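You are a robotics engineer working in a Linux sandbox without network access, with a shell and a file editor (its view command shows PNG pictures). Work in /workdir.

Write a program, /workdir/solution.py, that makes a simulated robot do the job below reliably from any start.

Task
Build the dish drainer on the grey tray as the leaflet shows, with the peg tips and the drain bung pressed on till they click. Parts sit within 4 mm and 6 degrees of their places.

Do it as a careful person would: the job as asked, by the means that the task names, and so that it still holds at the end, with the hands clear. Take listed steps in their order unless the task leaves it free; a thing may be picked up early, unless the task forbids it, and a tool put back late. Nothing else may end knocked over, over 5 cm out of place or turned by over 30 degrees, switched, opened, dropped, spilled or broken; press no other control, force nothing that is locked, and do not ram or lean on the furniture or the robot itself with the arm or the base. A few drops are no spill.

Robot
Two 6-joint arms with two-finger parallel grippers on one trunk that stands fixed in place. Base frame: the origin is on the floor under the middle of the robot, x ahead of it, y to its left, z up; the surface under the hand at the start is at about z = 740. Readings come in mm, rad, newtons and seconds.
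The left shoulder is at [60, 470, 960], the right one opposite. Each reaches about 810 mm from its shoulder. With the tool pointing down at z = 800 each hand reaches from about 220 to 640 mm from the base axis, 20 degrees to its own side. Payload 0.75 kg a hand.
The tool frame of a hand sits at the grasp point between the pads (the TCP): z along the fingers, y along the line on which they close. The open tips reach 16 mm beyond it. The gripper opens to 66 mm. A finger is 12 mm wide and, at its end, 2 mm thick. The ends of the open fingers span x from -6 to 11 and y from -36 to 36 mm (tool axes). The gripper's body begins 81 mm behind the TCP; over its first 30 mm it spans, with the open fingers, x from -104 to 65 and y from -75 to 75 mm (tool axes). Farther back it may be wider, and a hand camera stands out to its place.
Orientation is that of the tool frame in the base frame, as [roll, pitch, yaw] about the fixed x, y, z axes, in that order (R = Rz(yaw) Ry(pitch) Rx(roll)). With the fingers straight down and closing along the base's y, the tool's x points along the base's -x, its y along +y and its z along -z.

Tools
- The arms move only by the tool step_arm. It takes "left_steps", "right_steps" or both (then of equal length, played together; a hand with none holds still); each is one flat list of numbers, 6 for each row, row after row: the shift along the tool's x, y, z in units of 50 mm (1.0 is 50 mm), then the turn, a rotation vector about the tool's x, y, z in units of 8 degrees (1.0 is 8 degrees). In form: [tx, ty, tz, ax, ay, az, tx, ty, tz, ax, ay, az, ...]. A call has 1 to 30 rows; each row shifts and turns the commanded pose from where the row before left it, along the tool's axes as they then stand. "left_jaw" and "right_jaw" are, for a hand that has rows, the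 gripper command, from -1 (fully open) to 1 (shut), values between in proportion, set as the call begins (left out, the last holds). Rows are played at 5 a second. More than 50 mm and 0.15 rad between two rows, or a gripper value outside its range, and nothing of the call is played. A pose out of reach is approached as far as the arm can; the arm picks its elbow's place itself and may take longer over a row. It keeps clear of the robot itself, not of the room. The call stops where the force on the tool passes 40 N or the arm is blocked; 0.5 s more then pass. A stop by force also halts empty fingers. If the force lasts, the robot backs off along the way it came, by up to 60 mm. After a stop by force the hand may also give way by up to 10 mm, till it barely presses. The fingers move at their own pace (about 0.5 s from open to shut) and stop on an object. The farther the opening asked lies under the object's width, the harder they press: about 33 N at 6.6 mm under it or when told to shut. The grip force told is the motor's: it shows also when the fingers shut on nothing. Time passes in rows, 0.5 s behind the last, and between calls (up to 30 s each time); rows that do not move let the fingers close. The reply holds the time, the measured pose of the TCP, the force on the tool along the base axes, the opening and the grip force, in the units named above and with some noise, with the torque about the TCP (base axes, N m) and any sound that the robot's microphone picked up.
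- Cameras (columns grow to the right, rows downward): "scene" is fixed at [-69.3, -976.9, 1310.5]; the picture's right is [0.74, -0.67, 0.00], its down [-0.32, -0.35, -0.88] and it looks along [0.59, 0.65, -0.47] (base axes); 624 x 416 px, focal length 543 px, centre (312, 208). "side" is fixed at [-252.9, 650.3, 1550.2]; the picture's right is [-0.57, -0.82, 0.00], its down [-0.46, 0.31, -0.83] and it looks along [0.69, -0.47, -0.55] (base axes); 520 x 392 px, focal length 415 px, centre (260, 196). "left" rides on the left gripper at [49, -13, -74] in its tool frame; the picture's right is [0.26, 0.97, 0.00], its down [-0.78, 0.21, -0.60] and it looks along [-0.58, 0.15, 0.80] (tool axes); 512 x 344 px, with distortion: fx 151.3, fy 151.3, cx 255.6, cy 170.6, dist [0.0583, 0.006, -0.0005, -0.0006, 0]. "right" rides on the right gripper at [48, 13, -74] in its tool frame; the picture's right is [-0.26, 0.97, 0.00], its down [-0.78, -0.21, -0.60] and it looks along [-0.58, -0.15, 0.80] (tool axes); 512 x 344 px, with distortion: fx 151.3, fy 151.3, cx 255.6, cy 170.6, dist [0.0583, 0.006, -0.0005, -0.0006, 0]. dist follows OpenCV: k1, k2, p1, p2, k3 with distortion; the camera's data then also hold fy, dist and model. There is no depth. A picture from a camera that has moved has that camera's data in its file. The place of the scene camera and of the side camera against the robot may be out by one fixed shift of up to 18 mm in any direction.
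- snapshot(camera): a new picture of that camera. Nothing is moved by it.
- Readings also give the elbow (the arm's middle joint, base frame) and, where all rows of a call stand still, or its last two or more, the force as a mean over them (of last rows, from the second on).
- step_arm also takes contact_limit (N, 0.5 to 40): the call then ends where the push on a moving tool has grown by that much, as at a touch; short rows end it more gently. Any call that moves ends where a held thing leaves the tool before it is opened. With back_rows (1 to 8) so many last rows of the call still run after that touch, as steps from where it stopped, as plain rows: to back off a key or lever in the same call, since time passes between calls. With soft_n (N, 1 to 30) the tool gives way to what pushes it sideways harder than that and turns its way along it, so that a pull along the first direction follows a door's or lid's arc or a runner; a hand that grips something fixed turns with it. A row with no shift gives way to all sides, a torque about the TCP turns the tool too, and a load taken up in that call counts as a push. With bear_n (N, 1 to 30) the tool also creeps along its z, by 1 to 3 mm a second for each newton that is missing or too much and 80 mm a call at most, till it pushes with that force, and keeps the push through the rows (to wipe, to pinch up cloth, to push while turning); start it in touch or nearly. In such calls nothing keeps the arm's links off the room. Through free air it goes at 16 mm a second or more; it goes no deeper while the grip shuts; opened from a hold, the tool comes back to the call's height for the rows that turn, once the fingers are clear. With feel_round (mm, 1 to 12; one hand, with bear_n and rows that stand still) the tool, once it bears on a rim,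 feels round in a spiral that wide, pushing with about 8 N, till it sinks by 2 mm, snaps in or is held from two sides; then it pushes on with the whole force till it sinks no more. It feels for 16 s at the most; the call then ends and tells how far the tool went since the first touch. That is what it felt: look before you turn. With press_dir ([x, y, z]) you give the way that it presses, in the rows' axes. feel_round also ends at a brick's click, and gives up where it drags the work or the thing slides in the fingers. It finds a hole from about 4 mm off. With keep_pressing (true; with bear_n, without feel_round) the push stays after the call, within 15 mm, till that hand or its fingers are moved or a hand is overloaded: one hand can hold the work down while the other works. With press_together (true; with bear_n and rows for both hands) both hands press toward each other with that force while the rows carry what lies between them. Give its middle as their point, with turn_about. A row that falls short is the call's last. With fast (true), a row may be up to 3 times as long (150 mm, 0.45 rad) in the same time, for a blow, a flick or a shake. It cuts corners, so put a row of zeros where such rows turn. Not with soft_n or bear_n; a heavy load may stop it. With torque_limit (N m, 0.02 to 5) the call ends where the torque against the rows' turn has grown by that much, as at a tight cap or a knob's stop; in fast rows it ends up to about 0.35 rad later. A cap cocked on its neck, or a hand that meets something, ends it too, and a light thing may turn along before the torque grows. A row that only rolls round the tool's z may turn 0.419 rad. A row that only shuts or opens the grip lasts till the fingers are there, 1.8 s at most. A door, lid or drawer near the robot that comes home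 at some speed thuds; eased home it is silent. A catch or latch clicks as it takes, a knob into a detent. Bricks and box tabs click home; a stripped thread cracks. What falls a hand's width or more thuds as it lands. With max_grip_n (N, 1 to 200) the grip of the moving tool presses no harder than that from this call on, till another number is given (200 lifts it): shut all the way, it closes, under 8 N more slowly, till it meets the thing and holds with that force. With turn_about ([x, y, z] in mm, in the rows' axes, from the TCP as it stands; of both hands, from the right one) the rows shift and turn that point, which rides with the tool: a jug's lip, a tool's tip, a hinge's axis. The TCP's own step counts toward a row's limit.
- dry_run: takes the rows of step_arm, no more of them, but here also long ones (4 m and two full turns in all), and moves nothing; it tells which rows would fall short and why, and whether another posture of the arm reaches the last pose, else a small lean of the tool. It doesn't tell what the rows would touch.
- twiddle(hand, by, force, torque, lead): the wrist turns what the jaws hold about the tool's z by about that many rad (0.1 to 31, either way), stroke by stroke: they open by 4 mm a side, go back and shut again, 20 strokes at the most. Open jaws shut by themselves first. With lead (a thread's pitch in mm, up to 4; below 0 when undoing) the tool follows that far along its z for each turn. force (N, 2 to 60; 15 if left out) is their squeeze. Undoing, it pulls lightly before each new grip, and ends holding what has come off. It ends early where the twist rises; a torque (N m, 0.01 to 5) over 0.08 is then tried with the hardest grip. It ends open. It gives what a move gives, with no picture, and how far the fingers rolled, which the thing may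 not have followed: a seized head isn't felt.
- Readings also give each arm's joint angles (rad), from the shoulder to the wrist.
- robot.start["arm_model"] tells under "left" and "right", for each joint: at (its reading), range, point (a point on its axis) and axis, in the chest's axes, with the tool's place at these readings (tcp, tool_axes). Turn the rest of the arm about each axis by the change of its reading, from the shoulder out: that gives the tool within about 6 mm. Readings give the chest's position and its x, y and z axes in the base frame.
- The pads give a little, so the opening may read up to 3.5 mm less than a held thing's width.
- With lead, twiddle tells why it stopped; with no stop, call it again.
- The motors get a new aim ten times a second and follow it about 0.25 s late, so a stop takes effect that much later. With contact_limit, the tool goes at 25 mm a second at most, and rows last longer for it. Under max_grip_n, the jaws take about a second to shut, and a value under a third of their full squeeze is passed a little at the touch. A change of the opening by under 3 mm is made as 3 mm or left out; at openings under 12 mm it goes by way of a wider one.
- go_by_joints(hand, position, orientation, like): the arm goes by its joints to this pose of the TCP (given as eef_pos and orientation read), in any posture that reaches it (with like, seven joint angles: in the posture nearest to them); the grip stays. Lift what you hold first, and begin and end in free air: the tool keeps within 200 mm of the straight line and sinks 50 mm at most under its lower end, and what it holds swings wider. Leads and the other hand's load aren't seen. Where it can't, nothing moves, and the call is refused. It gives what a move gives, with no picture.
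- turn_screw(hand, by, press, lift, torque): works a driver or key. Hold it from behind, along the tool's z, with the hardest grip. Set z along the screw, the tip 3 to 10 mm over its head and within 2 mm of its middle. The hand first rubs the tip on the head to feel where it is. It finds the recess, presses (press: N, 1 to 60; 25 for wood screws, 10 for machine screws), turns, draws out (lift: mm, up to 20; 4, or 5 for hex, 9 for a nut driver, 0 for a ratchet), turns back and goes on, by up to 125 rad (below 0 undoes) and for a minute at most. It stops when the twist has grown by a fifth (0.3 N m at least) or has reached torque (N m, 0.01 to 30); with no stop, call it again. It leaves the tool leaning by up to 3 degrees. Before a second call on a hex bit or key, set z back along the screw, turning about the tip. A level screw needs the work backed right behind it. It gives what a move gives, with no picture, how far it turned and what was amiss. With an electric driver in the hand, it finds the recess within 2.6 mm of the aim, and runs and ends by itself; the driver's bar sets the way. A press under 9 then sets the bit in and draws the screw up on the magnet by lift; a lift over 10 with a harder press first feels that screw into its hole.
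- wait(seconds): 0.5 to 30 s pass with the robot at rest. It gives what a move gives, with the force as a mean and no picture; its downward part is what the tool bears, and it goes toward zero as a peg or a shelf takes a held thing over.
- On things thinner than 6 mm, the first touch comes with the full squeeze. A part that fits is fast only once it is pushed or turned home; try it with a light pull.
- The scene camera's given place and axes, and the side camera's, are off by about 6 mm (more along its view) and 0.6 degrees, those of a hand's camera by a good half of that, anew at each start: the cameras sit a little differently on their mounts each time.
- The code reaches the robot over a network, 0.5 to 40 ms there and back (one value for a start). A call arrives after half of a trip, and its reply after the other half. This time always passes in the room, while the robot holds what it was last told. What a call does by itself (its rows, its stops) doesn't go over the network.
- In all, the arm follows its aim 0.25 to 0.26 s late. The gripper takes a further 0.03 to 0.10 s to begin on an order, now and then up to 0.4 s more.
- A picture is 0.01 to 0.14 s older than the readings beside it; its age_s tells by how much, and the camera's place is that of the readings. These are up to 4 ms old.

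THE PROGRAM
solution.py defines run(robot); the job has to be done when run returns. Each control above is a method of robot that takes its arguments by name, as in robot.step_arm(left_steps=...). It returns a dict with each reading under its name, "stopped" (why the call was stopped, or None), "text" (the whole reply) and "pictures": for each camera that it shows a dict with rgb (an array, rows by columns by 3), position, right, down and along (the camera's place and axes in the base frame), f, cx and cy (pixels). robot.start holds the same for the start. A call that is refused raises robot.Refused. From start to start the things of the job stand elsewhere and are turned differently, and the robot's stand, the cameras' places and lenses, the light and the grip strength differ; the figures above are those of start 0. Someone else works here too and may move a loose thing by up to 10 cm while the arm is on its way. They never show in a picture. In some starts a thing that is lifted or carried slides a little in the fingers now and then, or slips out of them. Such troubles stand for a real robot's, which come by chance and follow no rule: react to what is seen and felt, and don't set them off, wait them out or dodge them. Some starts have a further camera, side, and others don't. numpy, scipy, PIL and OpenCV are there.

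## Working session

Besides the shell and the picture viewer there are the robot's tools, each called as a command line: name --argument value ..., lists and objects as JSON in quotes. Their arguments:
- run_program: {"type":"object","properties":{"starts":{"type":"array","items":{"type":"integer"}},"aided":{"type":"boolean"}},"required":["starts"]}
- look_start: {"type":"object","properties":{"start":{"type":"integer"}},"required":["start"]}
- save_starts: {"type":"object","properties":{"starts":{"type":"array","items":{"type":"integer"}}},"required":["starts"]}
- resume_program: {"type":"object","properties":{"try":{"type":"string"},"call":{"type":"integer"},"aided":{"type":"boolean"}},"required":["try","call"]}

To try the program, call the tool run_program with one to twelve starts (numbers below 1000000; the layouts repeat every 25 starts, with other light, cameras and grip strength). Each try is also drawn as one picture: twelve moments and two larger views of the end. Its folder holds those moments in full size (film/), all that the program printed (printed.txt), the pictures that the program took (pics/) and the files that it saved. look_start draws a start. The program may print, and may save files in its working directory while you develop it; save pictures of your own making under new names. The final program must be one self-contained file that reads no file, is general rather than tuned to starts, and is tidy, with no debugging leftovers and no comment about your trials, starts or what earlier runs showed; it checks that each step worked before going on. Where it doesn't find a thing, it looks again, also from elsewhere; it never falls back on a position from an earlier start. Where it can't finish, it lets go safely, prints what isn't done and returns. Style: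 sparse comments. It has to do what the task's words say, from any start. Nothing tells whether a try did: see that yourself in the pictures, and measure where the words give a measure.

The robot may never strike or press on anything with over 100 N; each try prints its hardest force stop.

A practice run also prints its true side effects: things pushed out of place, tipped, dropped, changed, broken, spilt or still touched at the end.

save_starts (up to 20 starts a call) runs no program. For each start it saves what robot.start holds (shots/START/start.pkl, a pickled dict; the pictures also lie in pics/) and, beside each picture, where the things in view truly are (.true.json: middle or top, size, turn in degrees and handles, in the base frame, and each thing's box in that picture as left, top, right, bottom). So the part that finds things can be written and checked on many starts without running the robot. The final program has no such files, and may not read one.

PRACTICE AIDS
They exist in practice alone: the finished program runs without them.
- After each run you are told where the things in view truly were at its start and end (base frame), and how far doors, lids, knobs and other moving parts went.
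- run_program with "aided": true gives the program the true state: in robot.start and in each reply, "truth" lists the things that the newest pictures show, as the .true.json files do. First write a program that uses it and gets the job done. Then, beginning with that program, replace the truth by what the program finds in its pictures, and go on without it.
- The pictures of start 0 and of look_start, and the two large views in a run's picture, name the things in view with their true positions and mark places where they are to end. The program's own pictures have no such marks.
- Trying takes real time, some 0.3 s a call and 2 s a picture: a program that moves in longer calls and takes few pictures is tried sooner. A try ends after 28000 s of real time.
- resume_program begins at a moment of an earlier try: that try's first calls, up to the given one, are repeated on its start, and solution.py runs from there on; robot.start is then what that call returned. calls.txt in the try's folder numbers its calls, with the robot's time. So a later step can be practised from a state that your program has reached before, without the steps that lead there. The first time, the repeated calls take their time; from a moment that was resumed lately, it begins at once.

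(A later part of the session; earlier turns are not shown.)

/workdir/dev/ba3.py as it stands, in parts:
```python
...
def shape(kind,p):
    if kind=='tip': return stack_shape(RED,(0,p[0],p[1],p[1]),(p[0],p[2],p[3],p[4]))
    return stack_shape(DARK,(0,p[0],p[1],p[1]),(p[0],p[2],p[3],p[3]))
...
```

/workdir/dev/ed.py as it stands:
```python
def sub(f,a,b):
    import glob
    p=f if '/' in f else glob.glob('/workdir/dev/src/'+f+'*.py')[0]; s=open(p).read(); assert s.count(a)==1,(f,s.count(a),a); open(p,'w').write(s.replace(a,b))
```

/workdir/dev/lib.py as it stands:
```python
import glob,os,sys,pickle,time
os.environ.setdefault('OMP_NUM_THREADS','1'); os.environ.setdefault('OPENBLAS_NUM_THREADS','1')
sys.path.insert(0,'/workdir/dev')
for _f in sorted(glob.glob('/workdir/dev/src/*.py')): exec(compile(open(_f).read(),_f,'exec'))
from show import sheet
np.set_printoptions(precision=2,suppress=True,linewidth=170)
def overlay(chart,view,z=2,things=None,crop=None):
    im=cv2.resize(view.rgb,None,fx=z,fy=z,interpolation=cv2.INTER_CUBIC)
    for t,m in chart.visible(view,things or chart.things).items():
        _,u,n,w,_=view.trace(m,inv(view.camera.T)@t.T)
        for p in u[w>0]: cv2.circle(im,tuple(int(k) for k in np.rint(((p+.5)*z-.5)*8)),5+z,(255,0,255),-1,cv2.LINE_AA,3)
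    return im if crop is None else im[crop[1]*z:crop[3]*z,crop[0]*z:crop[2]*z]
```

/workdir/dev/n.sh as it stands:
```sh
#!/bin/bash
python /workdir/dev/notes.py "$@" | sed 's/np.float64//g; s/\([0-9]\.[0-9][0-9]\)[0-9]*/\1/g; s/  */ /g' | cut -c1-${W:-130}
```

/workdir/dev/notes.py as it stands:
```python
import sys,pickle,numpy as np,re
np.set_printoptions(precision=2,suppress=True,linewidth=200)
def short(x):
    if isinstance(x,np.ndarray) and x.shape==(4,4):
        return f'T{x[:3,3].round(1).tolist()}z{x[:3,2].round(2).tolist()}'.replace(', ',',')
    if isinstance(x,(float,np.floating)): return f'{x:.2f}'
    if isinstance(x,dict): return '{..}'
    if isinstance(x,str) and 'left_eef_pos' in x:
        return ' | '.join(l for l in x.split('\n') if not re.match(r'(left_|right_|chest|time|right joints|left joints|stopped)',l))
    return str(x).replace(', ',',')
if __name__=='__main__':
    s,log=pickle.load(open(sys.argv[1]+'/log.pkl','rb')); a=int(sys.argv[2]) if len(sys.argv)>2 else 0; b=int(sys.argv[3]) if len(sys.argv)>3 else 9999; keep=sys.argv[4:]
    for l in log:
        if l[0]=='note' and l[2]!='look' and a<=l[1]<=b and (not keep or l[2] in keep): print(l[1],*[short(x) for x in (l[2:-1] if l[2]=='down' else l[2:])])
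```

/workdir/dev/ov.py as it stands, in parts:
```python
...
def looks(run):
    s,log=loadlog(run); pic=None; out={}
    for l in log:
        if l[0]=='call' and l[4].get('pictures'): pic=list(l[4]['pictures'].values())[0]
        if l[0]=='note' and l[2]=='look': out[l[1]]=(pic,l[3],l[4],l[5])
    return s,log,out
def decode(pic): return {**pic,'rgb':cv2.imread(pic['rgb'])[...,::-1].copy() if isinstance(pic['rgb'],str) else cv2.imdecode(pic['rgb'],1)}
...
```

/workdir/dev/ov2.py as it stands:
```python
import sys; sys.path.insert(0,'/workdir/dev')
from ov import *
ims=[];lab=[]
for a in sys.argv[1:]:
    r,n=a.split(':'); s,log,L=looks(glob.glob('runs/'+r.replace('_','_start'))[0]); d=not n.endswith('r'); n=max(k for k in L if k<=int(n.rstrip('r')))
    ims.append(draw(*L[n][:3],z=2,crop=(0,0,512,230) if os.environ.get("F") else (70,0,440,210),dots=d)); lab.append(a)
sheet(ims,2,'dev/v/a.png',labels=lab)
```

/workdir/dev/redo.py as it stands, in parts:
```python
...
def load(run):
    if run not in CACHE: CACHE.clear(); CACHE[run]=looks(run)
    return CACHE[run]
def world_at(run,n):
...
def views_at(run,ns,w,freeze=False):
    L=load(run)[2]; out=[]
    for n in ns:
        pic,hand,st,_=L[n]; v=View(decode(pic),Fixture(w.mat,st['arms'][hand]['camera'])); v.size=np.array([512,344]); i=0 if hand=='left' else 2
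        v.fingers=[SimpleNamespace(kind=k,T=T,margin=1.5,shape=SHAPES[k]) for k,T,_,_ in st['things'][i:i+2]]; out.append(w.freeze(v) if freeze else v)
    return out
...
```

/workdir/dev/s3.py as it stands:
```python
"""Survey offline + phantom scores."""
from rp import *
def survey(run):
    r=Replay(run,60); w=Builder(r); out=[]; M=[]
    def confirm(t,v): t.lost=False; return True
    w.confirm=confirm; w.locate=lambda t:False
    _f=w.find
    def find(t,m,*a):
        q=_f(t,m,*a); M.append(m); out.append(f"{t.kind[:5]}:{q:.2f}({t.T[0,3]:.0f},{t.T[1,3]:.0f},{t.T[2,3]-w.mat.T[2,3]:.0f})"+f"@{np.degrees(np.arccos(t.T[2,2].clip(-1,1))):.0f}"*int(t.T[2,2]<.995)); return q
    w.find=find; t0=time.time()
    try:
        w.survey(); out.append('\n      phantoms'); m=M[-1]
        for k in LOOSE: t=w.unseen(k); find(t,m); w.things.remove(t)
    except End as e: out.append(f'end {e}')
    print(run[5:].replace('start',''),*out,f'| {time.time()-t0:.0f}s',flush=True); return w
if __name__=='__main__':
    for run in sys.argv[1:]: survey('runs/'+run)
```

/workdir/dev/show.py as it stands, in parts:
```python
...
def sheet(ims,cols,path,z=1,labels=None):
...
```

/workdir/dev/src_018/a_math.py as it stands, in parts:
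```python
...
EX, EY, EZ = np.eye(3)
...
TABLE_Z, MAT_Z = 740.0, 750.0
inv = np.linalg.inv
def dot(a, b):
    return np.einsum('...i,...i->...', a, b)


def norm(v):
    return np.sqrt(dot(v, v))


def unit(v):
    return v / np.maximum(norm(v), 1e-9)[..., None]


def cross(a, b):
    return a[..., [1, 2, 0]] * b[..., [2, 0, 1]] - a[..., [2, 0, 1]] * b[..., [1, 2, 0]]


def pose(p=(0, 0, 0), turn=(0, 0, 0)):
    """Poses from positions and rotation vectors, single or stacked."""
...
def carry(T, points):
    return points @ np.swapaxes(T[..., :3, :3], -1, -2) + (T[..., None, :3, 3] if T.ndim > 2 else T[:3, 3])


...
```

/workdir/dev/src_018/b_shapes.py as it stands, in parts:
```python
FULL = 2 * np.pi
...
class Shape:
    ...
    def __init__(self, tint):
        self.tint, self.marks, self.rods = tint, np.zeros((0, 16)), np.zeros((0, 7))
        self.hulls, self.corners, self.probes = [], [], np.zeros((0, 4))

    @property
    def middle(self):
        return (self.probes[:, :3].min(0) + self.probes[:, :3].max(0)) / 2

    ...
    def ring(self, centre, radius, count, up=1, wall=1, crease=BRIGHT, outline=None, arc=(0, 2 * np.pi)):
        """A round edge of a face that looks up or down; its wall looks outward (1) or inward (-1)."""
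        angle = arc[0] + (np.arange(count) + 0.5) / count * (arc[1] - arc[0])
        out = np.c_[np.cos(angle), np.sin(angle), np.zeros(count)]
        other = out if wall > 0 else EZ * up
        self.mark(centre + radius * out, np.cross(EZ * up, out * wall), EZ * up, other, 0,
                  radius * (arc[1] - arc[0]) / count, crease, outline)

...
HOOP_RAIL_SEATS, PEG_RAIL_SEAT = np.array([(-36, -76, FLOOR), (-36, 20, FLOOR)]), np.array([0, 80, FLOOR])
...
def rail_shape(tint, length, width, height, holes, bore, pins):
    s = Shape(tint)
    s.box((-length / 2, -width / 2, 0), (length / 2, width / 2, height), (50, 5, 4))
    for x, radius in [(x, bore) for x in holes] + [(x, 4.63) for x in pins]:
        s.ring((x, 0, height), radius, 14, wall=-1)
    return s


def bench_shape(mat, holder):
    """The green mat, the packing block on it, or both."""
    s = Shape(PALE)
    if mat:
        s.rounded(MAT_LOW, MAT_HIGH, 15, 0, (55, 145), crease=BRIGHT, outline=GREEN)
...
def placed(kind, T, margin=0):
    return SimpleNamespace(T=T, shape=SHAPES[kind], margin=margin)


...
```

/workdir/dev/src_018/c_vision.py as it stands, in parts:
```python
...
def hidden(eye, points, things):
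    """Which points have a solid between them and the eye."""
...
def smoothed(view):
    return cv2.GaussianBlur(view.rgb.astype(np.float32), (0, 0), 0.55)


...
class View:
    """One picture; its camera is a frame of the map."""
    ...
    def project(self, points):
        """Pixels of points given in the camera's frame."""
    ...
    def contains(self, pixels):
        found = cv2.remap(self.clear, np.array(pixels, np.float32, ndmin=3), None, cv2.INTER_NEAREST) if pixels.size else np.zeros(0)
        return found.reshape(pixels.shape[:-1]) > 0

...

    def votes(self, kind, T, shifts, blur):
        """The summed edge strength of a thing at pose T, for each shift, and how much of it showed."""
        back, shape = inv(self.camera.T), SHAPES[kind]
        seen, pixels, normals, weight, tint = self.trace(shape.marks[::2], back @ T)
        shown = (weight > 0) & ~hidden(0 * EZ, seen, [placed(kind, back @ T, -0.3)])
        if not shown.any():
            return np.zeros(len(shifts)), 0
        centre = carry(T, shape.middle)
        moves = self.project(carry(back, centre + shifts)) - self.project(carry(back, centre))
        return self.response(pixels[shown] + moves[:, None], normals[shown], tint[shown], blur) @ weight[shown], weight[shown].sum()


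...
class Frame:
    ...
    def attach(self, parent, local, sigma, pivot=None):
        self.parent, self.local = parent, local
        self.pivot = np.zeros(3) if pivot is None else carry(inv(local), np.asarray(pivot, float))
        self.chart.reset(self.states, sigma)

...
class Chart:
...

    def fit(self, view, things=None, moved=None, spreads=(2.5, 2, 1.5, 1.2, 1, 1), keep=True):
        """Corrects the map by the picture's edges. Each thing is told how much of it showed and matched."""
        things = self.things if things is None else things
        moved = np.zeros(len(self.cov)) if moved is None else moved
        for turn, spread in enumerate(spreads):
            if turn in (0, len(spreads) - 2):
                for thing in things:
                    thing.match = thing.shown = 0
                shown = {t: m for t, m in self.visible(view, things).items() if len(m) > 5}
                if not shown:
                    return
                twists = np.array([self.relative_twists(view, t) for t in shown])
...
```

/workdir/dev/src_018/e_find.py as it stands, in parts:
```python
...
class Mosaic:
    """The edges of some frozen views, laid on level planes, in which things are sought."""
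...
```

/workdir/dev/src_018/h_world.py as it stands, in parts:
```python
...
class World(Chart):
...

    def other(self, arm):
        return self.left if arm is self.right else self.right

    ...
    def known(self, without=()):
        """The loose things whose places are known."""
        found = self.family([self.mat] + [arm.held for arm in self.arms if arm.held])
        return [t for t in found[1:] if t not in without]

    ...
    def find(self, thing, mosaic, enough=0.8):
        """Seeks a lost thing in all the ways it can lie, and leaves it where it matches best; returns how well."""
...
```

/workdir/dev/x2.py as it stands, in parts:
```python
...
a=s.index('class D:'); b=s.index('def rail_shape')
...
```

View /workdir/dev/v/a.png

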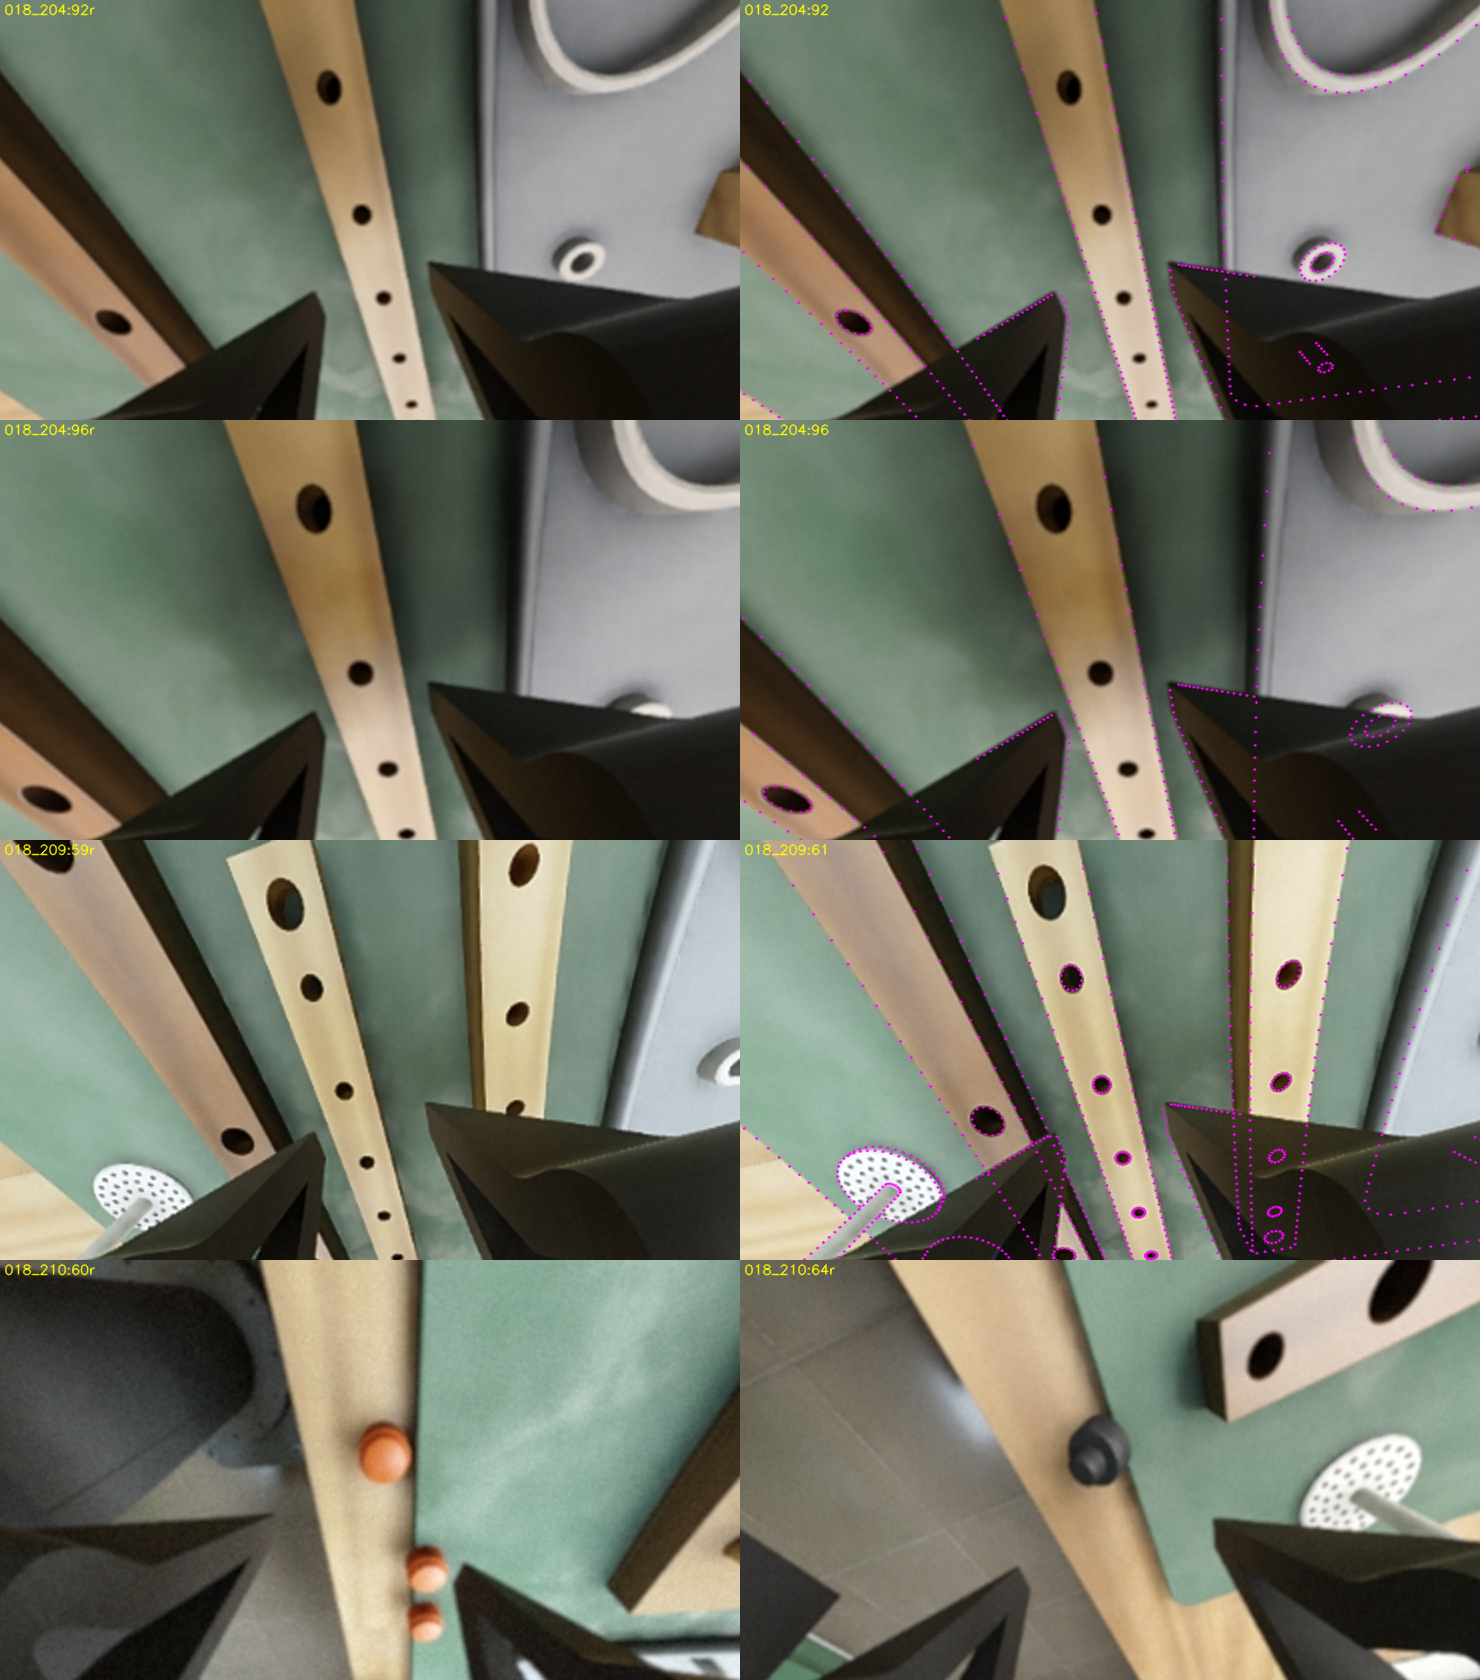

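```bash
cd /workdir; cat > dev/e40.py <<'EOF'
from ed import sub
sub('b_','''        self.hulls, self.corners, self.probes = [], [], np.zeros((0, 4))
''','''        self.hulls, self.corners, self.probes, self.blanks = [], [], np.zeros((0, 4)), []
''')
sub('b_','''        s.ring((x, 0, height), radius, 14, wall=-1)
    return s
''','''        s.ring((x, 0, height), radius, 14, wall=-1)
    patch = np.vstack([np.zeros(3), (width / 2 - 3.5) * pose(turn=np.outer(range(8), EZ * FULL / 8))[:, :3, 0]])
    for quarter, x, y in itertools.product(range(4), np.arange(9 - length / 2, length / 2 - 8, 2), (-1.5, 1.5)):
        if quarter % 2 or np.abs(np.r_[holes, pins] - x).min() > 9:
            s.blanks.append(carry(pose(EZ * height / 2, EX * quarter * FULL / 4), patch + (x, y, (height, width)[quarter % 2] / 2)))
    s.blanks = np.array(s.blanks)
    return s
''')
sub('c_','''    def votes(self, kind''','''    def blots(self, thing, solids):
        """How many dark spots show on a rail where it has no hole. A blank is a point of a face and a ring round it."""
        back = inv(self.camera.T)
        blanks = carry(back @ thing.T, thing.shape.blanks)
        facing = dot(unit(cross(blanks[:, 3] - blanks[:, 0], blanks[:, 1] - blanks[:, 0])), unit(blanks[:, 0]))
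        pixels = self.project(blanks).astype(np.float32)
        light = cv2.remap(smoothed(self), pixels, None, cv2.INTER_LINEAR, borderMode=cv2.BORDER_REPLICATE).sum(-1) + 30
        dark = (light[:, 0] < 0.7 * light[:, 1:].min(1)) & (facing > 0.25) & (blanks[:, 0, 2] > 20) & self.contains(pixels[:, 0])
        dark[dark] = ~hidden(self.camera.T[:3, 3], carry(self.camera.T, blanks[dark, 0]), solids + self.fingers + self.blockers)
        return (np.diff(np.sort(thing.shape.blanks[dark, 0, 0]), prepend=-1e3) > 8).sum()

    def votes(self, kind''')
EOF
python dev/e40.py; cat > dev/b1.py <<'EOF'
"""blots on rails in all logged looks"""
from ov import *
for run in sys.argv[1:]:
    s,log,L=looks(run); out=[]; tot=0
    for n,(pic,hand,st,unsure) in L.items():
        if n>420 and not os.environ.get('ALL'): continue
        v=None; TH=st['things']; tray=[T for k,T,_,_ in TH if k=='tray'][0]
        i0=0 if hand=='left' else 2
        for i,(k,T,m,sh) in enumerate(TH):
            if 'rail' in k and sh>8 and not st['lost'][i]:
                loc=inv(tray)@T; held=i in [a['held'] for a in st['arms'].values()]
                if not held and abs(loc[2,3]-5)<2 and min(norm(loc[:2,3]-p[:2]) for p in [*HOOP_RAIL_SEATS,PEG_RAIL_SEAT])<4: continue
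                if v is None: v=View(decode(pic),SimpleNamespace(T=st['arms'][hand]['camera'])); v.fingers=[placed(k,T,1.5) for k,T,_,_ in TH[i0:i0+2]]
                sol=[placed(kk,TT,-.3) for j,(kk,TT,_,_) in enumerate(TH) if j>=4 and j!=i and not st['lost'][j]]
                b=v.blots(placed(k,T),sol); tot+=1
                if b: out.append(f"{n}:{k[0]}{i}{'H' if held else ''}={b}({m:.2f})")
    print(run[5:].replace('start',''),tot,*out[:14],len(out),flush=True)
EOF
time python dev/b1.py runs/018_start*
```

```text
018_200 65 59:h20=1(0.74) 61:h20=4(0.06) 2
018_201 65 0
018_202 44 0
018_203 39 0
018_204 138 56:h19=2(0.49) 58:h19=3(0.63) 60:h19=2(0.55) 62:h19=1(0.52) 68:h19=2(0.54) 90:h19=6(0.89) 92:h19=6(0.89) 94:h19=6(0.88) 100:h19H=6(0.75) 102:h19H=6(0.76) 165:h19H=7(0.62) 169:h19H=7(0.58) 179:h19H=7(0.60) 189:h19H=7(0.65) 29
018_205 51 0
018_206 60 0
018_207 49 48:p18=1(0.46) 1
018_208 169 0
018_209 198 59:h20=1(0.78) 61:h20=1(0.83) 100:h20=2(0.89) 227:h19H=1(0.06) 4
018_210 54 0
018_211 96 124:p18=1(0.69) 1
real	0m18.163s
user	0m17.057s
sys	0m0.598s
```

```bash
cd /workdir; python dev/b1.py runs/017_start* runs/016_start* runs/015_start*; python dev/ov2.py 018_200:59 018_207:48 018_211:124 018_209:63 018_209:69 018_209:80
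```

```text
017_176 72 47:p18=1(0.59) 1
017_178 50 172:p18H=1(0.72) 191:p18H=1(0.71) 2
017_182 50 0
017_183 71 0
017_185 49 0
017_186 69 51:p18=1(0.56) 1
017_188 80 0
017_193 51 0
017_194 89 0
017_196 84 0
017_198 56 0
017_199 63 0
016_151 64 134:p18H=2(0.17) 1
016_153 52 0
016_154 49 0
016_156 52 51:p18=1(0.48) 1
016_158 75 0
016_160 94 233:h20H=1(0.36) 1
016_163 99 0
016_167 38 0
016_168 67 0
016_171 48 0
016_173 87 168:p18H=1(0.89) 172:p18H=1(0.84) 202:p18H=1(0.86) 210:p18H=1(0.86) 4
016_174 64 0
015_125 109 0
015_131 89 0
015_135 82 162:h20H=1(0.11) 1
015_136 70 0
015_138 127 0
015_141 43 0
015_143 49 0
015_145 53 0
015_146 57 0
015_149 63 0
```

View /workdir/dev/v/a.png

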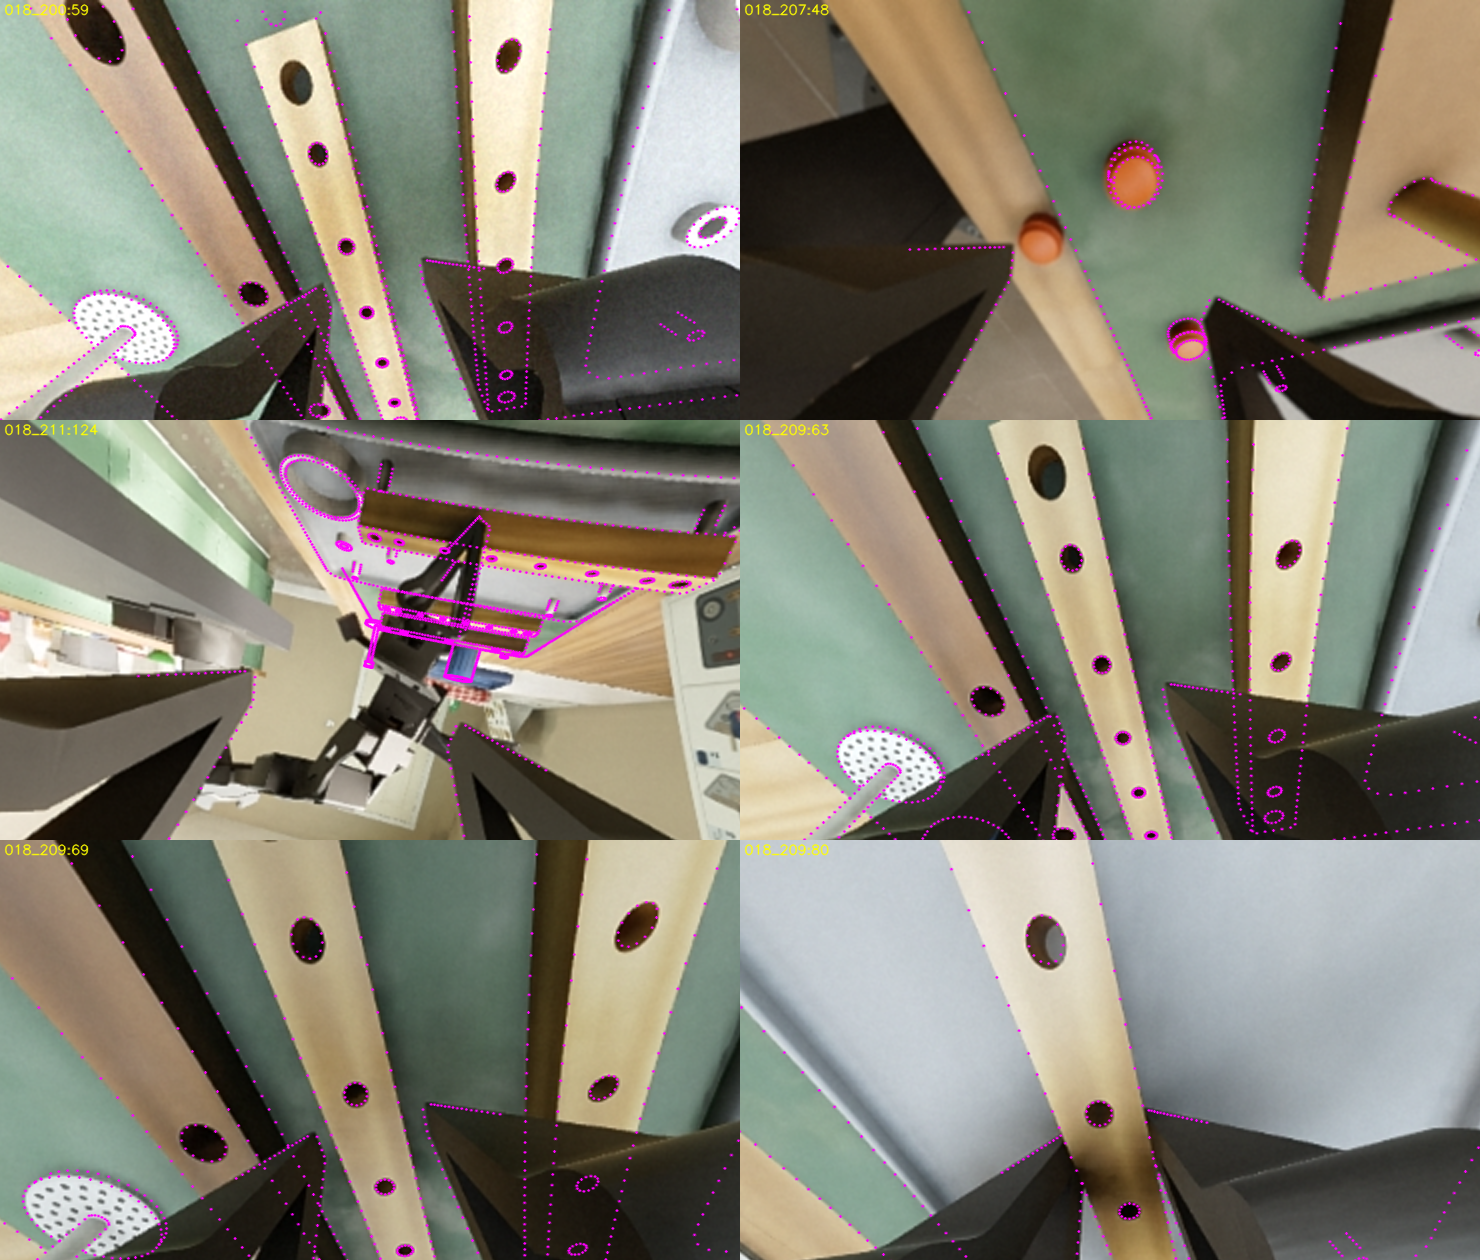

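```bash
cd /workdir; python dev/ov2.py 017_178:172 016_173:168 016_160:233 016_151:134; W=150 bash dev/n.sh runs/018_start200 50 130 plan setback find | head
```

```text
51 find tip 23 0.99 T[294.3,-132.0,744.6]z[-0.02,-0.01,1.0] 2
51 find bung 24 0.96 T[315.2,-574.1,753.2]z[0.0,-0.0,1.0] 16
55 find bung 24 1.06 T[314.4,-574.9,753.6]z[0.01,-0.04,1.0] 2
55 plan hoop rail {..}
61 setback the hoop rail is not where it was
69 find hoop rail 20 1.16 T[534.6,-533.8,753.3]z[0.0,0.0,1.0] 3
69 plan hoop rail {..}
105 find hoop rail 20 1.15 T[534.4,-533.9,752.4]z[0.0,0.0,1.0] 3
105 plan hoop rail {..}
```

View /workdir/dev/v/a.png

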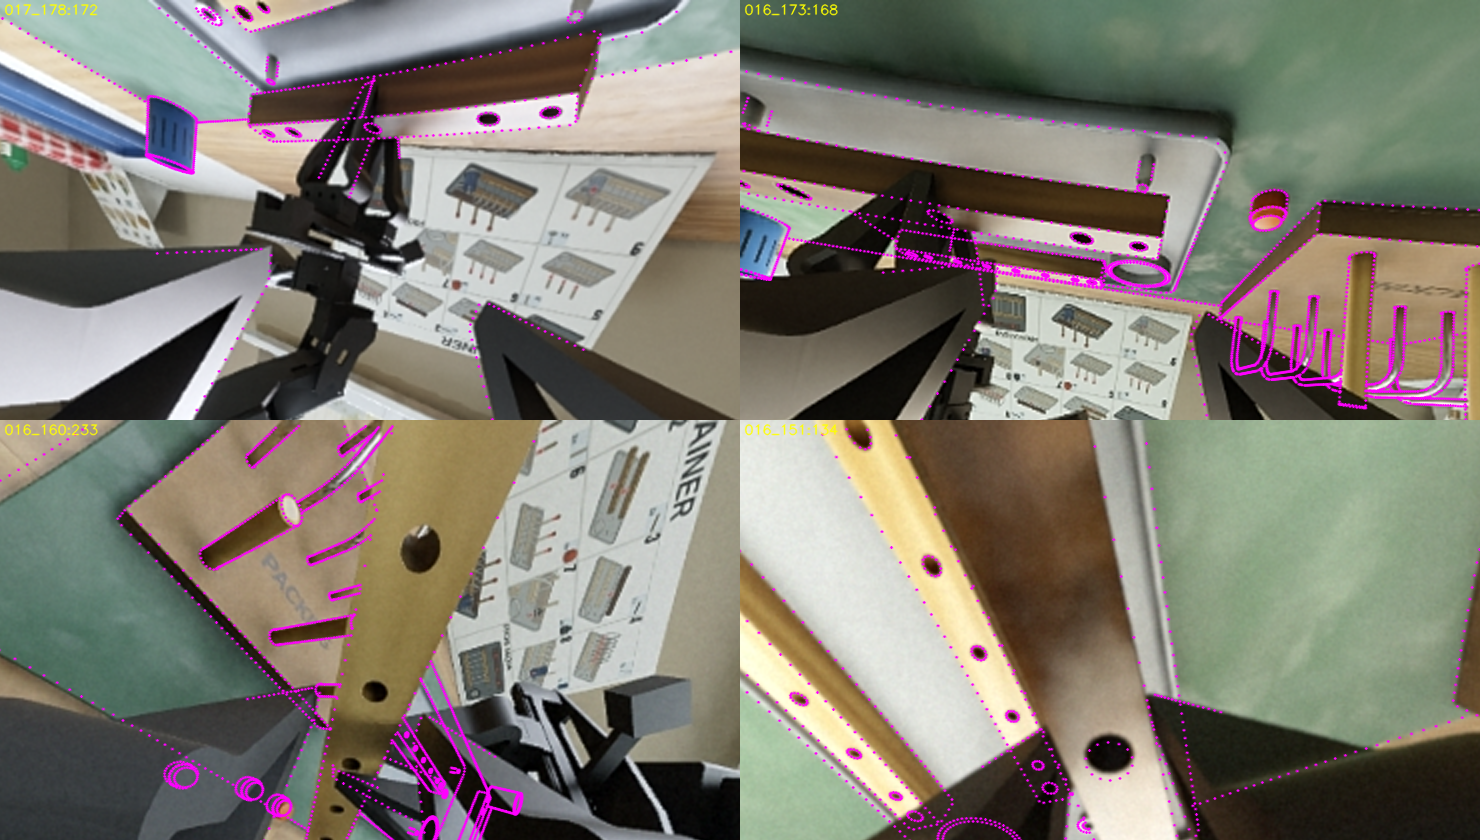

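```bash
cd /workdir; cat > dev/e41.py <<'EOF'
from ed import sub
sub('c_','''(facing > 0.25) & (blanks[:, 0, 2] > 20) & self.contains(pixels[:, 0])
''','''(facing > 0.25) & self.contains(pixels[:, 0])
        dark &= (blanks[:, 0, 2] > 20) & (norm(blanks[:, 0]) < 300)
''')
sub('h_','''    def other(self, arm):''','''    def fit(self, view, things, *arguments, **options):
        """A rail's edges also match when it is rolled over or a hole out, so holes that should not be there count against it."""
        super().fit(view, things, *arguments, **options)
        for rail in [t for t in things if len(t.shape.blanks) and t.shown and t.parent is not self.tray]:
            rail.match *= 0.45 if view.blots(rail, self.known([rail])) else 1

    def other(self, arm):''')
sub('c_','''def fit(self, view, things=None, moved''','''def fit(self, view, things, moved''')
sub('c_','''        things = self.things if things is None else things
''','')
EOF
python dev/e41.py; grep -n "\.fit(" dev/src/*.py; cat dev/w3.py; cat dev/src/f_arm.py; W=170 bash dev/n.sh runs/018_start209 55 260 plan setback find released rechecked seated near| head -50
```

```text
dev/src/c_vision.py:275:            self.fit(view, things, self.search(view, things, 700 * attempt) if attempt else None, (4, 3, 2, 1.5, 1.2, 1, 1))
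dev/src/h_world.py:71:        super().fit(view, things, *arguments, **options)
dev/src/h_world.py:119:            self.fit(view, things, spreads=(1.5, 1, 1), keep=False)
dev/src/h_world.py:143:            self.fit(view, [thing], moved, (3, 2, 1.5, 1))
dev/src/j_moves.py:79:        self.fit(view, things)
dev/src/j_moves.py:105:        self.fit(view, known)
dev/src/j_moves.py:110:            self.fit(view, [t for t in known if t not in self.family(odd)])
from redo import *
from g1 import desc
np.set_printoptions(precision=2,suppress=True,linewidth=200)
os.chdir('/workdir')
def go(run,n,i,a,b,step,wide=False):
    L=load(run)[2]; w=world_at(run,n); w.handled={'hoop','peg'}; t=w.things[i]; t.lost=True
    for arm in w.arms: arm.held=None
    t.attach(w.mat,inv(w.mat.T)@t.T,[1]*6)
    V=views_at(run,[k for k in L if a<=k<=b],w,True); point=np.r_[middle(t)[:2],MAT_Z]; reach=130+.6*t.shape.size
    m=Mosaic(V,w.mat.T[:2,3]+SEARCH_LOW,w.mat.T[:2,3]+SEARCH_HIGH) if wide else Mosaic(V,point-reach,point+reach)
    t0=time.time(); q=w.find(t,m); print(run,len(V),f'{q:.2f}',t.T[:3,3],t.T[:3,2],f'{time.time()-t0:.0f}s'); t.lost=False
    S=w.list_steps()[step]; t0=time.time(); p=w.plan(t,w.tray.T@S.seat,34)
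    print('  plan',p and (round(p.cost),p.arm.hand,desc(p.grip),hasattr(p,'passing') and desc(p.passing.grip),hasattr(p,'stop')),f'{time.time()-t0:.0f}s',[round(w.offers(a,t,t.T,30)[0].min()) for a in w.arms])
if __name__=='__main__':
    go('runs/016_start153',358,9,351,384,6); go('runs/016_start153',358,9,351,405,6,True); go('runs/016_start163',828,11,820,824,8); go('runs/016_start168',496,11,490,496,8)
OFFSETS = np.array([15, 10, 10, 45, 25, 50]) * 1e-3
WANDER = 1.2e-3
SAG = np.array([0, 2.72, 1.45, 12, 10, 0]) * 1e-3
FRICTION, LOAD_FRICTION = np.array([2.7, 6.8, 8.8, 3.4, 5, 2.8]) * 1e-3, np.array([0, 1.58, 0, 0, 0, 0]) * 1e-3
GIVE = np.array([6, 4, 3.3, 23, 9, 60]) * 1e-3
OPEN = 66.0


def camera_pose(picture):
    return from_axes(picture['position'], picture['right'], picture['down'], picture['along'])


def eased(length, step):
    """Shares of a way for rows that start and end gently."""
    count = int(length / step) + 1 + (length > 0.5 * step) + (length > 2 * step)
    speed = np.minimum(np.minimum(np.arange(count), np.arange(count)[::-1]) + 1, 3)
    return np.cumsum(speed) / speed.sum()


class Arm:
    """An arm as a frame of the map, which holds what has to be added to the joint readings."""

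    def __init__(self, world, hand):
        start = world.robot.start
        self.world, self.hand, self.links = world, hand, Links(start, hand)
        self.states, self.errors = world.allot(12), np.zeros(12)
        world.reset(self.states, np.r_[OFFSETS, [WANDER] * 6])
        self.aim = self.reading = self.links.angles(start, hand)
        self.home = pose((300, self.links.shoulder[1], 1060), EY * np.pi)
        self.held, self.grip, self.misses, self.setbacks = None, None, 0, 0
        self.turning, self.trim = np.zeros(6), np.zeros(6)
        picture = world.picture(hand)
        self.mount = inv(read_pose(start, hand)) @ camera_pose(picture)
        self.camera = Frame(world, self, self.mount, [3.5] * 3 + [0.008] * 3)
        self.lens = View(picture, self.camera)
        self.fingers = [Thing(world, kind, self, pose(), [0.1, 0.2, 0.1] + [0.001] * 3) for kind in ('finger+', 'finger-')]
        self.fingers[0].margin = self.fingers[1].margin = 1.5
        self.width = 0
        world.owners += [self, self.camera]
        self.read(start)

    @property
    def bias(self):
        return self.errors[:6] + self.errors[6:]

    def correct(self, change):
        self.errors = self.errors + change
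        self.q = self.reading + self.bias
        self.T = self.links.tool(self.q)
        self.joint_twists = None

    def twists(self):
        if self.joint_twists is None:
            self.joint_twists = np.tile(self.links.twists(self.q), 2)
        result = np.zeros((6, len(self.world.cov)))
        result[:, self.states] = self.joint_twists
        return result

    def turn_to(self, reading):
        """Takes new joint readings; the part of the errors that goes with the posture fades."""
        kept, cov, states = np.exp(-norm(reading - self.reading) / 0.6), self.world.cov, self.states[6:]
        cov[states, :] *= kept
        cov[:, states] *= kept
        cov[states, states] += WANDER ** 2 * (1 - kept ** 2)
        self.reading = reading
        self.correct(np.r_[np.zeros(6), self.errors[6:] * (kept - 1)])

    def read(self, reply):
        self.turn_to(self.links.angles(reply, self.hand))
        for finger, side in zip(self.fingers, (1, -1)):
            finger.local = pose(EY * side * (reply[self.hand + '_width'] - self.width) / 2) @ finger.local
        self.width = reply[self.hand + '_width']
        self.force = np.array(reply.get(self.hand + '_mean force', reply[self.hand + '_ft_force']))

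    def snapshot(self):
        picture = self.world.picture(self.hand)
        self.turn_to(self.links.refine(self.reading, camera_pose(picture) @ inv(self.mount)))
        view = View(picture, self.camera)
        view.reading, view.fingers, view.blockers = self.reading, self.fingers, self.world.other(self).parts(2.5)
        return view

    def parts(self, margin=0):
        return hand_parts(self.width, self.T, margin) + [placed('forearm', self.links.chain(self.q)[2], margin)]

    def aim_for(self, q, turning):
        """The joint command that brings the arm to q against its sag and its friction."""
        load = self.links.weight_torques(q)
        return q - self.bias - SAG * load + (FRICTION + LOAD_FRICTION * np.abs(load)) * np.tanh(turning / 7e-4)

    def push_for(self, force, at):
        """What to add to the joint command for the arm to press with that force at that point."""
        return GIVE * (self.links.twists(self.q).T @ np.r_[force, np.cross(at, force)]) * 1e-3

    def jump(self, aim):
        """Sets the joint command outright, for short moves that have to be exact."""
        T = self.links.tool(aim)
        try:
            reply = self.world.call('go_by_joints', hand=self.hand, position=T[:3, 3].tolist(),
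                                    orientation=Rotation.from_matrix(T[:3, :3]).as_euler('xyz').tolist(),
                                    like=np.insert(aim * self.links.signs, 2, 0).tolist())
        except self.world.robot.Refused:
            return self.play(np.linspace(self.aim, aim, 4)[[1, 2, 3, 3]])
        self.aim = aim
        return reply

    def anchor(self, T=None):
        """Makes the command known again, and lets the arm rest where it is, or at a pose close to that."""
        self.jump(self.aim_for(self.q if T is None else self.links.solve(T), np.zeros(6)))

    def settle(self, T, back):
        """Comes to a pose from a little way back, so that every joint ends turning one known way, and learns the miss."""
        q = self.links.solve(T)
        ahead = q - self.links.solve(pose(back) @ T)
        self.turning = np.where(ahead < 0, -1.0, 1.0)
        self.jump(self.aim_for(q - self.turning * np.maximum(np.abs(ahead), 0.003), -self.turning))
        self.advance(T)
        self.trim = np.clip(self.trim + q - self.q, -0.015, 0.015)

    def advance(self, T, extra=0):
        """Goes on the way it settled."""
        return self.jump(self.aim_for(self.links.solve(T), self.turning) + self.trim + extra)

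    def bear_along(self, poses, forces, at):
        """Goes on from a touch through the poses, pressing at a point with a force for each."""
        aims, path = [], self.links.solve(np.array(poses))
        for last, q, force in zip(path, path[1:], forces):
            self.turning = np.where(np.abs(q - last) > 1e-3, np.sign(q - last), self.turning)
            aims.append(self.aim_for(q, self.turning) + self.trim + self.push_for(force, at))
        return self.play(np.array(aims))

    def play(self, aims, opening=None, **options):
        """Sends joint commands as rows; a stop ends it."""
        if opening is not None:
            options[self.hand + '_jaw'] = float(np.clip(1 - 2 * opening / OPEN, -1, 1))
        aims = np.vstack([np.linspace(a, b, int(self.span(a, b) / 42) + 2)[1:] for a, b in zip([self.aim, *aims], aims)])
        for first in range(0, len(aims), 30):
            poses = self.links.tool(np.vstack([self.aim, aims[first:first + 30]]))
            steps = inv(poses[:-1]) @ poses[1:]
            rows = np.hstack([steps[:, :3, 3] / 50, rotvec(steps) / (8 * DEG)]).round(6)
            reply = self.world.call('step_arm', **{self.hand + '_steps': rows.ravel().tolist()}, **options)
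            self.aim = aims[first:first + 30][-1]
            if reply['stopped']:
                break
        return reply

    def follow(self, path, opening=None, rest=1, **options):
        """Goes through true joint angles, one row each."""
        aims, last, turning, self.trim = [], self.q, np.zeros(6), np.zeros(6)
        for q in path:
            turning = q - last if (q != last).any() else turning
            aims.append(self.aim_for(q, turning))
            last = q
        return self.play(np.array(aims + aims[-1:] * rest), opening, **options)

    def nearest(self, T):
        """Joint angles for the pose, or for one near it that is within easy reach."""
        way = T[:3, 3] - T[:3, 2] * self.links.palm - self.links.shoulder
        q = self.links.solve(pose(-unit(way) * max(norm(way) - 585, 0)) @ T)
        return np.clip(q, self.links.low + 0.11, self.links.high - 0.11)

    def span(self, start, end):
        """How far the tool goes between two postures; a turn counts as its arc at 300 mm."""
        poses = self.links.tool(np.linspace(start, end, 13))
        steps = inv(poses[:-1]) @ poses[1:]
        return 12 * max(norm(steps[:, :3, 3]).max(), 300 * norm(rotvec(steps)).max())

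    def swing(self, start, end, step=34):
        """Joint angles on the straight way between two postures."""
        return list(start + (end - start) * eased(max(self.span(start, end), 150 * np.abs(end - start).max()), step)[:, None])

    def line(self, start, end, step=20):
        """Joint angles on the straight way between two tool poses."""
        shift, turn = offset(start, end)
        shares = eased(max(norm(shift), 300 * norm(turn)), step)
        return list(self.links.solve(np.array([blend(start, end, share) for share in shares])))
55 find bung 24 0.97 T[350.1,-595.1,756.4]z[-0.02,-0.04,1.0] 2
55 plan hoop rail {..}
80 near [0. 0.] [ 0.19 0.2 19.85] 0.86
85 seated hoop rail [0.84 4.22 7.96] True 0.86
92 rechecked hoop rail [1.29 2.99 3.24] True
92 released hoop rail [1.29 2.99 3.24] 0.74 147.53 False
98 find hoop rail 20 0.91 T[476.2,-130.0,783.3]z[1.0,0.02,0.01] 3
98 plan hoop rail {..}
125 near [0. 0.] [ 3.64 2.1 29.4 ] 0.88
137 near [0. 0.] [ 1.49 1.66 27.83] 0.92
155 near [0.54 1.51] [ 3.66 2.49 29.09] 0.93
168 near [-0.54 -1.51] [ 2.98 0.51 29.14] 0.84
181 near [-1.04 1.22] [ 1.02 3.13 26.71] 0.71
194 near [ 1.04 -1.22] [ 2.66 -0.59 26.86] 0.97
198 setback the hoop rail is not where it was
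210 find hoop rail 20 0.55 T[469.9,-112.5,765.8]z[-0.0,-0.06,1.0] 3
214 find hoop rail 20 0.53 T[469.8,-112.7,765.8]z[-0.0,-0.06,1.0] 2
214 find hoop rail 20 0.54 T[469.8,-112.6,766.0]z[-0.0,-0.06,1.0] 5
218 find hoop rail 20 0.34 T[449.7,19.2,775.5]z[-0.0,-0.0,1.0] 2
218 find hoop rail 20 0.34 T[298.0,-88.3,743.5]z[0.0,0.0,1.0] 7
222 find hoop rail 20 0.92 T[475.1,-113.2,761.2]z[-0.01,-0.04,1.0] 2
222 plan hoop rail {..}
237 plan hoop rail {..}
252 plan hoop rail {..}
```

```bash
cd /workdir; (python dev/s3.py 018_start204 018_start210 > /tmp/a.txt 2>&1 &  python dev/s3.py 017_start185 017_start188  > /tmp/b.txt 2>&1; wait); cat /tmp/a.txt /tmp/b.txt
```

```text
018_204 tray:0.88(464,-212,-0) cup:0.86(616,-627,0) strai:0.93(306,-352,0) peg r:0.98(460,-531,0) hoop :0.95(460,-474,1) hoop :1.08(461,-418,0) tip:1.01(314,197,0) tip:1.00(329,73,0) tip:0.96(320,-21,0) bung:0.98(278,-511,2)@91 
      phantoms cup:0.29(454,-502,54)@110 strai:0.55(477,-459,9)@90 peg r:0.11(279,-418,-10) hoop :0.31(286,-69,1)@90 tip:0.36(412,111,14)@106 bung:0.41(449,-458,21)@150 | 100s
018_210 tray:0.93(480,-265,-0) cup:0.81(650,-664,-7) strai:0.92(417,-660,-0) peg r:0.88(484,-583,-1) hoop :1.00(509,-533,-1) hoop :0.80(290,-280,1)@90 tip:0.85(316,-34,0) tip:0.82(317,-73,1) tip:0.76(297,19,-10) bung:0.77(310,-597,-3)@15 
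      phantoms cup:0.52(673,-309,3)@31 strai:0.42(573,-377,30)@104 peg r:0.22(544,-248,15)@91 hoop :0.32(286,-39,1)@90 tip:0.29(421,38,10)@90 bung:0.38(579,-564,24)@148 | 166s
017_185 end 2 | 0s
017_188 end 2 | 0s
```

```bash
cd /workdir; W=170 bash dev/n.sh runs/018_start210 0 70 find | grep rail; cat > dev/w4.py <<'EOF'
from redo import *
os.chdir('/workdir')
def go(run,n,i,a,b,verbose=True):
    L=load(run)[2]; w=world_at(run,n); w.handled={'hoop rail'}; t=w.things[i]; t.lost=True
    for arm in w.arms: arm.held=None
    t.attach(w.mat,inv(w.mat.T)@t.T,[1]*6)
    V=views_at(run,[k for k in L if a<=k<=b],w,True); point=np.r_[middle(t)[:2],MAT_Z]; reach=130+.6*t.shape.size
    m=Mosaic(V,point-reach,point+reach)
    J=w.judge
    def judge(t,v,T,tilt=0,parent=None):
        q=J(t,v,T,tilt,parent)
        if verbose and q>.3: print('   ',f'{q:.2f}',tilt,T[:3,3],T[:3,2],'->',t.T[:3,3],t.T[:3,2])
        return q
    w.judge=judge
    t0=time.time(); q=w.find(t,m); print(run,len(V),f'{q:.2f}',t.T[:3,3],t.T[:3,2],'in tray',carry(inv(w.tray.T),t.T[:3,3]),f'{time.time()-t0:.0f}s'); t.lost=False
    sheet([overlay(w,v,2,[t]) for v in V],2,'dev/v/a.png')
    return w,t
if __name__=='__main__':
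    go('runs/018_start209',92,20,93,98)
EOF
python dev/w4.py
```

```text
43 find peg rail 18 0.88 T[484.2,-582.6,748.5]z[0.0,0.0,1.0] 16
43 find hoop rail 19 1.00 T[509.5,-532.8,748.7]z[0.0,0.0,1.0] 16
43 find hoop rail 20 0.80 T[290.1,-280.1,750.5]z[-1.0,0.05,0.0] 16
47 find hoop rail 20 0.69 T[289.9,-280.2,751.2]z[-1.0,0.05,-0.0] 2
    0.37 0.01 [ 488.24 -167.2   759.6 ] [-0.  0.  1.] -> [ 489.82 -165.44  760.16] [-0.01 -0.    1.  ]
    0.47 0 [ 485.21 -135.2   781.3 ] [0. 0. 1.] -> [ 485.44 -134.31  781.18] [-0. -0.  1.]
    0.35 0 [ 474.21 -125.2   792.3 ] [ 1. -0. -0.] -> [ 474.62 -123.8   792.2 ] [ 1.    0.01 -0.  ]
    0.32 0 [ 490.21 -230.2   759.3 ] [0. 0. 1.] -> [ 490.15 -233.52  759.46] [-0. -0.  1.]
    0.33 0 [ 479.22 -225.5   770.3 ] [ 1.    0.03 -0.  ] -> [ 479.07 -227.12  770.41] [1.   0.01 0.  ]
    0.39 0 [ 544.22 -233.    765.3 ] [ 1.    0.03 -0.  ] -> [ 544.72 -232.83  765.29] [ 1.    0.03 -0.  ]
    1.14 0.2 [ 485.44 -134.31  781.18] [-0. -0.  1.] -> [ 487.63 -129.62  770.95] [-0.01 -0.1   1.  ]
runs/018_start209 3 1.04 [ 487.63 -129.62  770.95] [-0.01 -0.1   1.  ] in tray [-73.83  20.4   16.42] 5s
```

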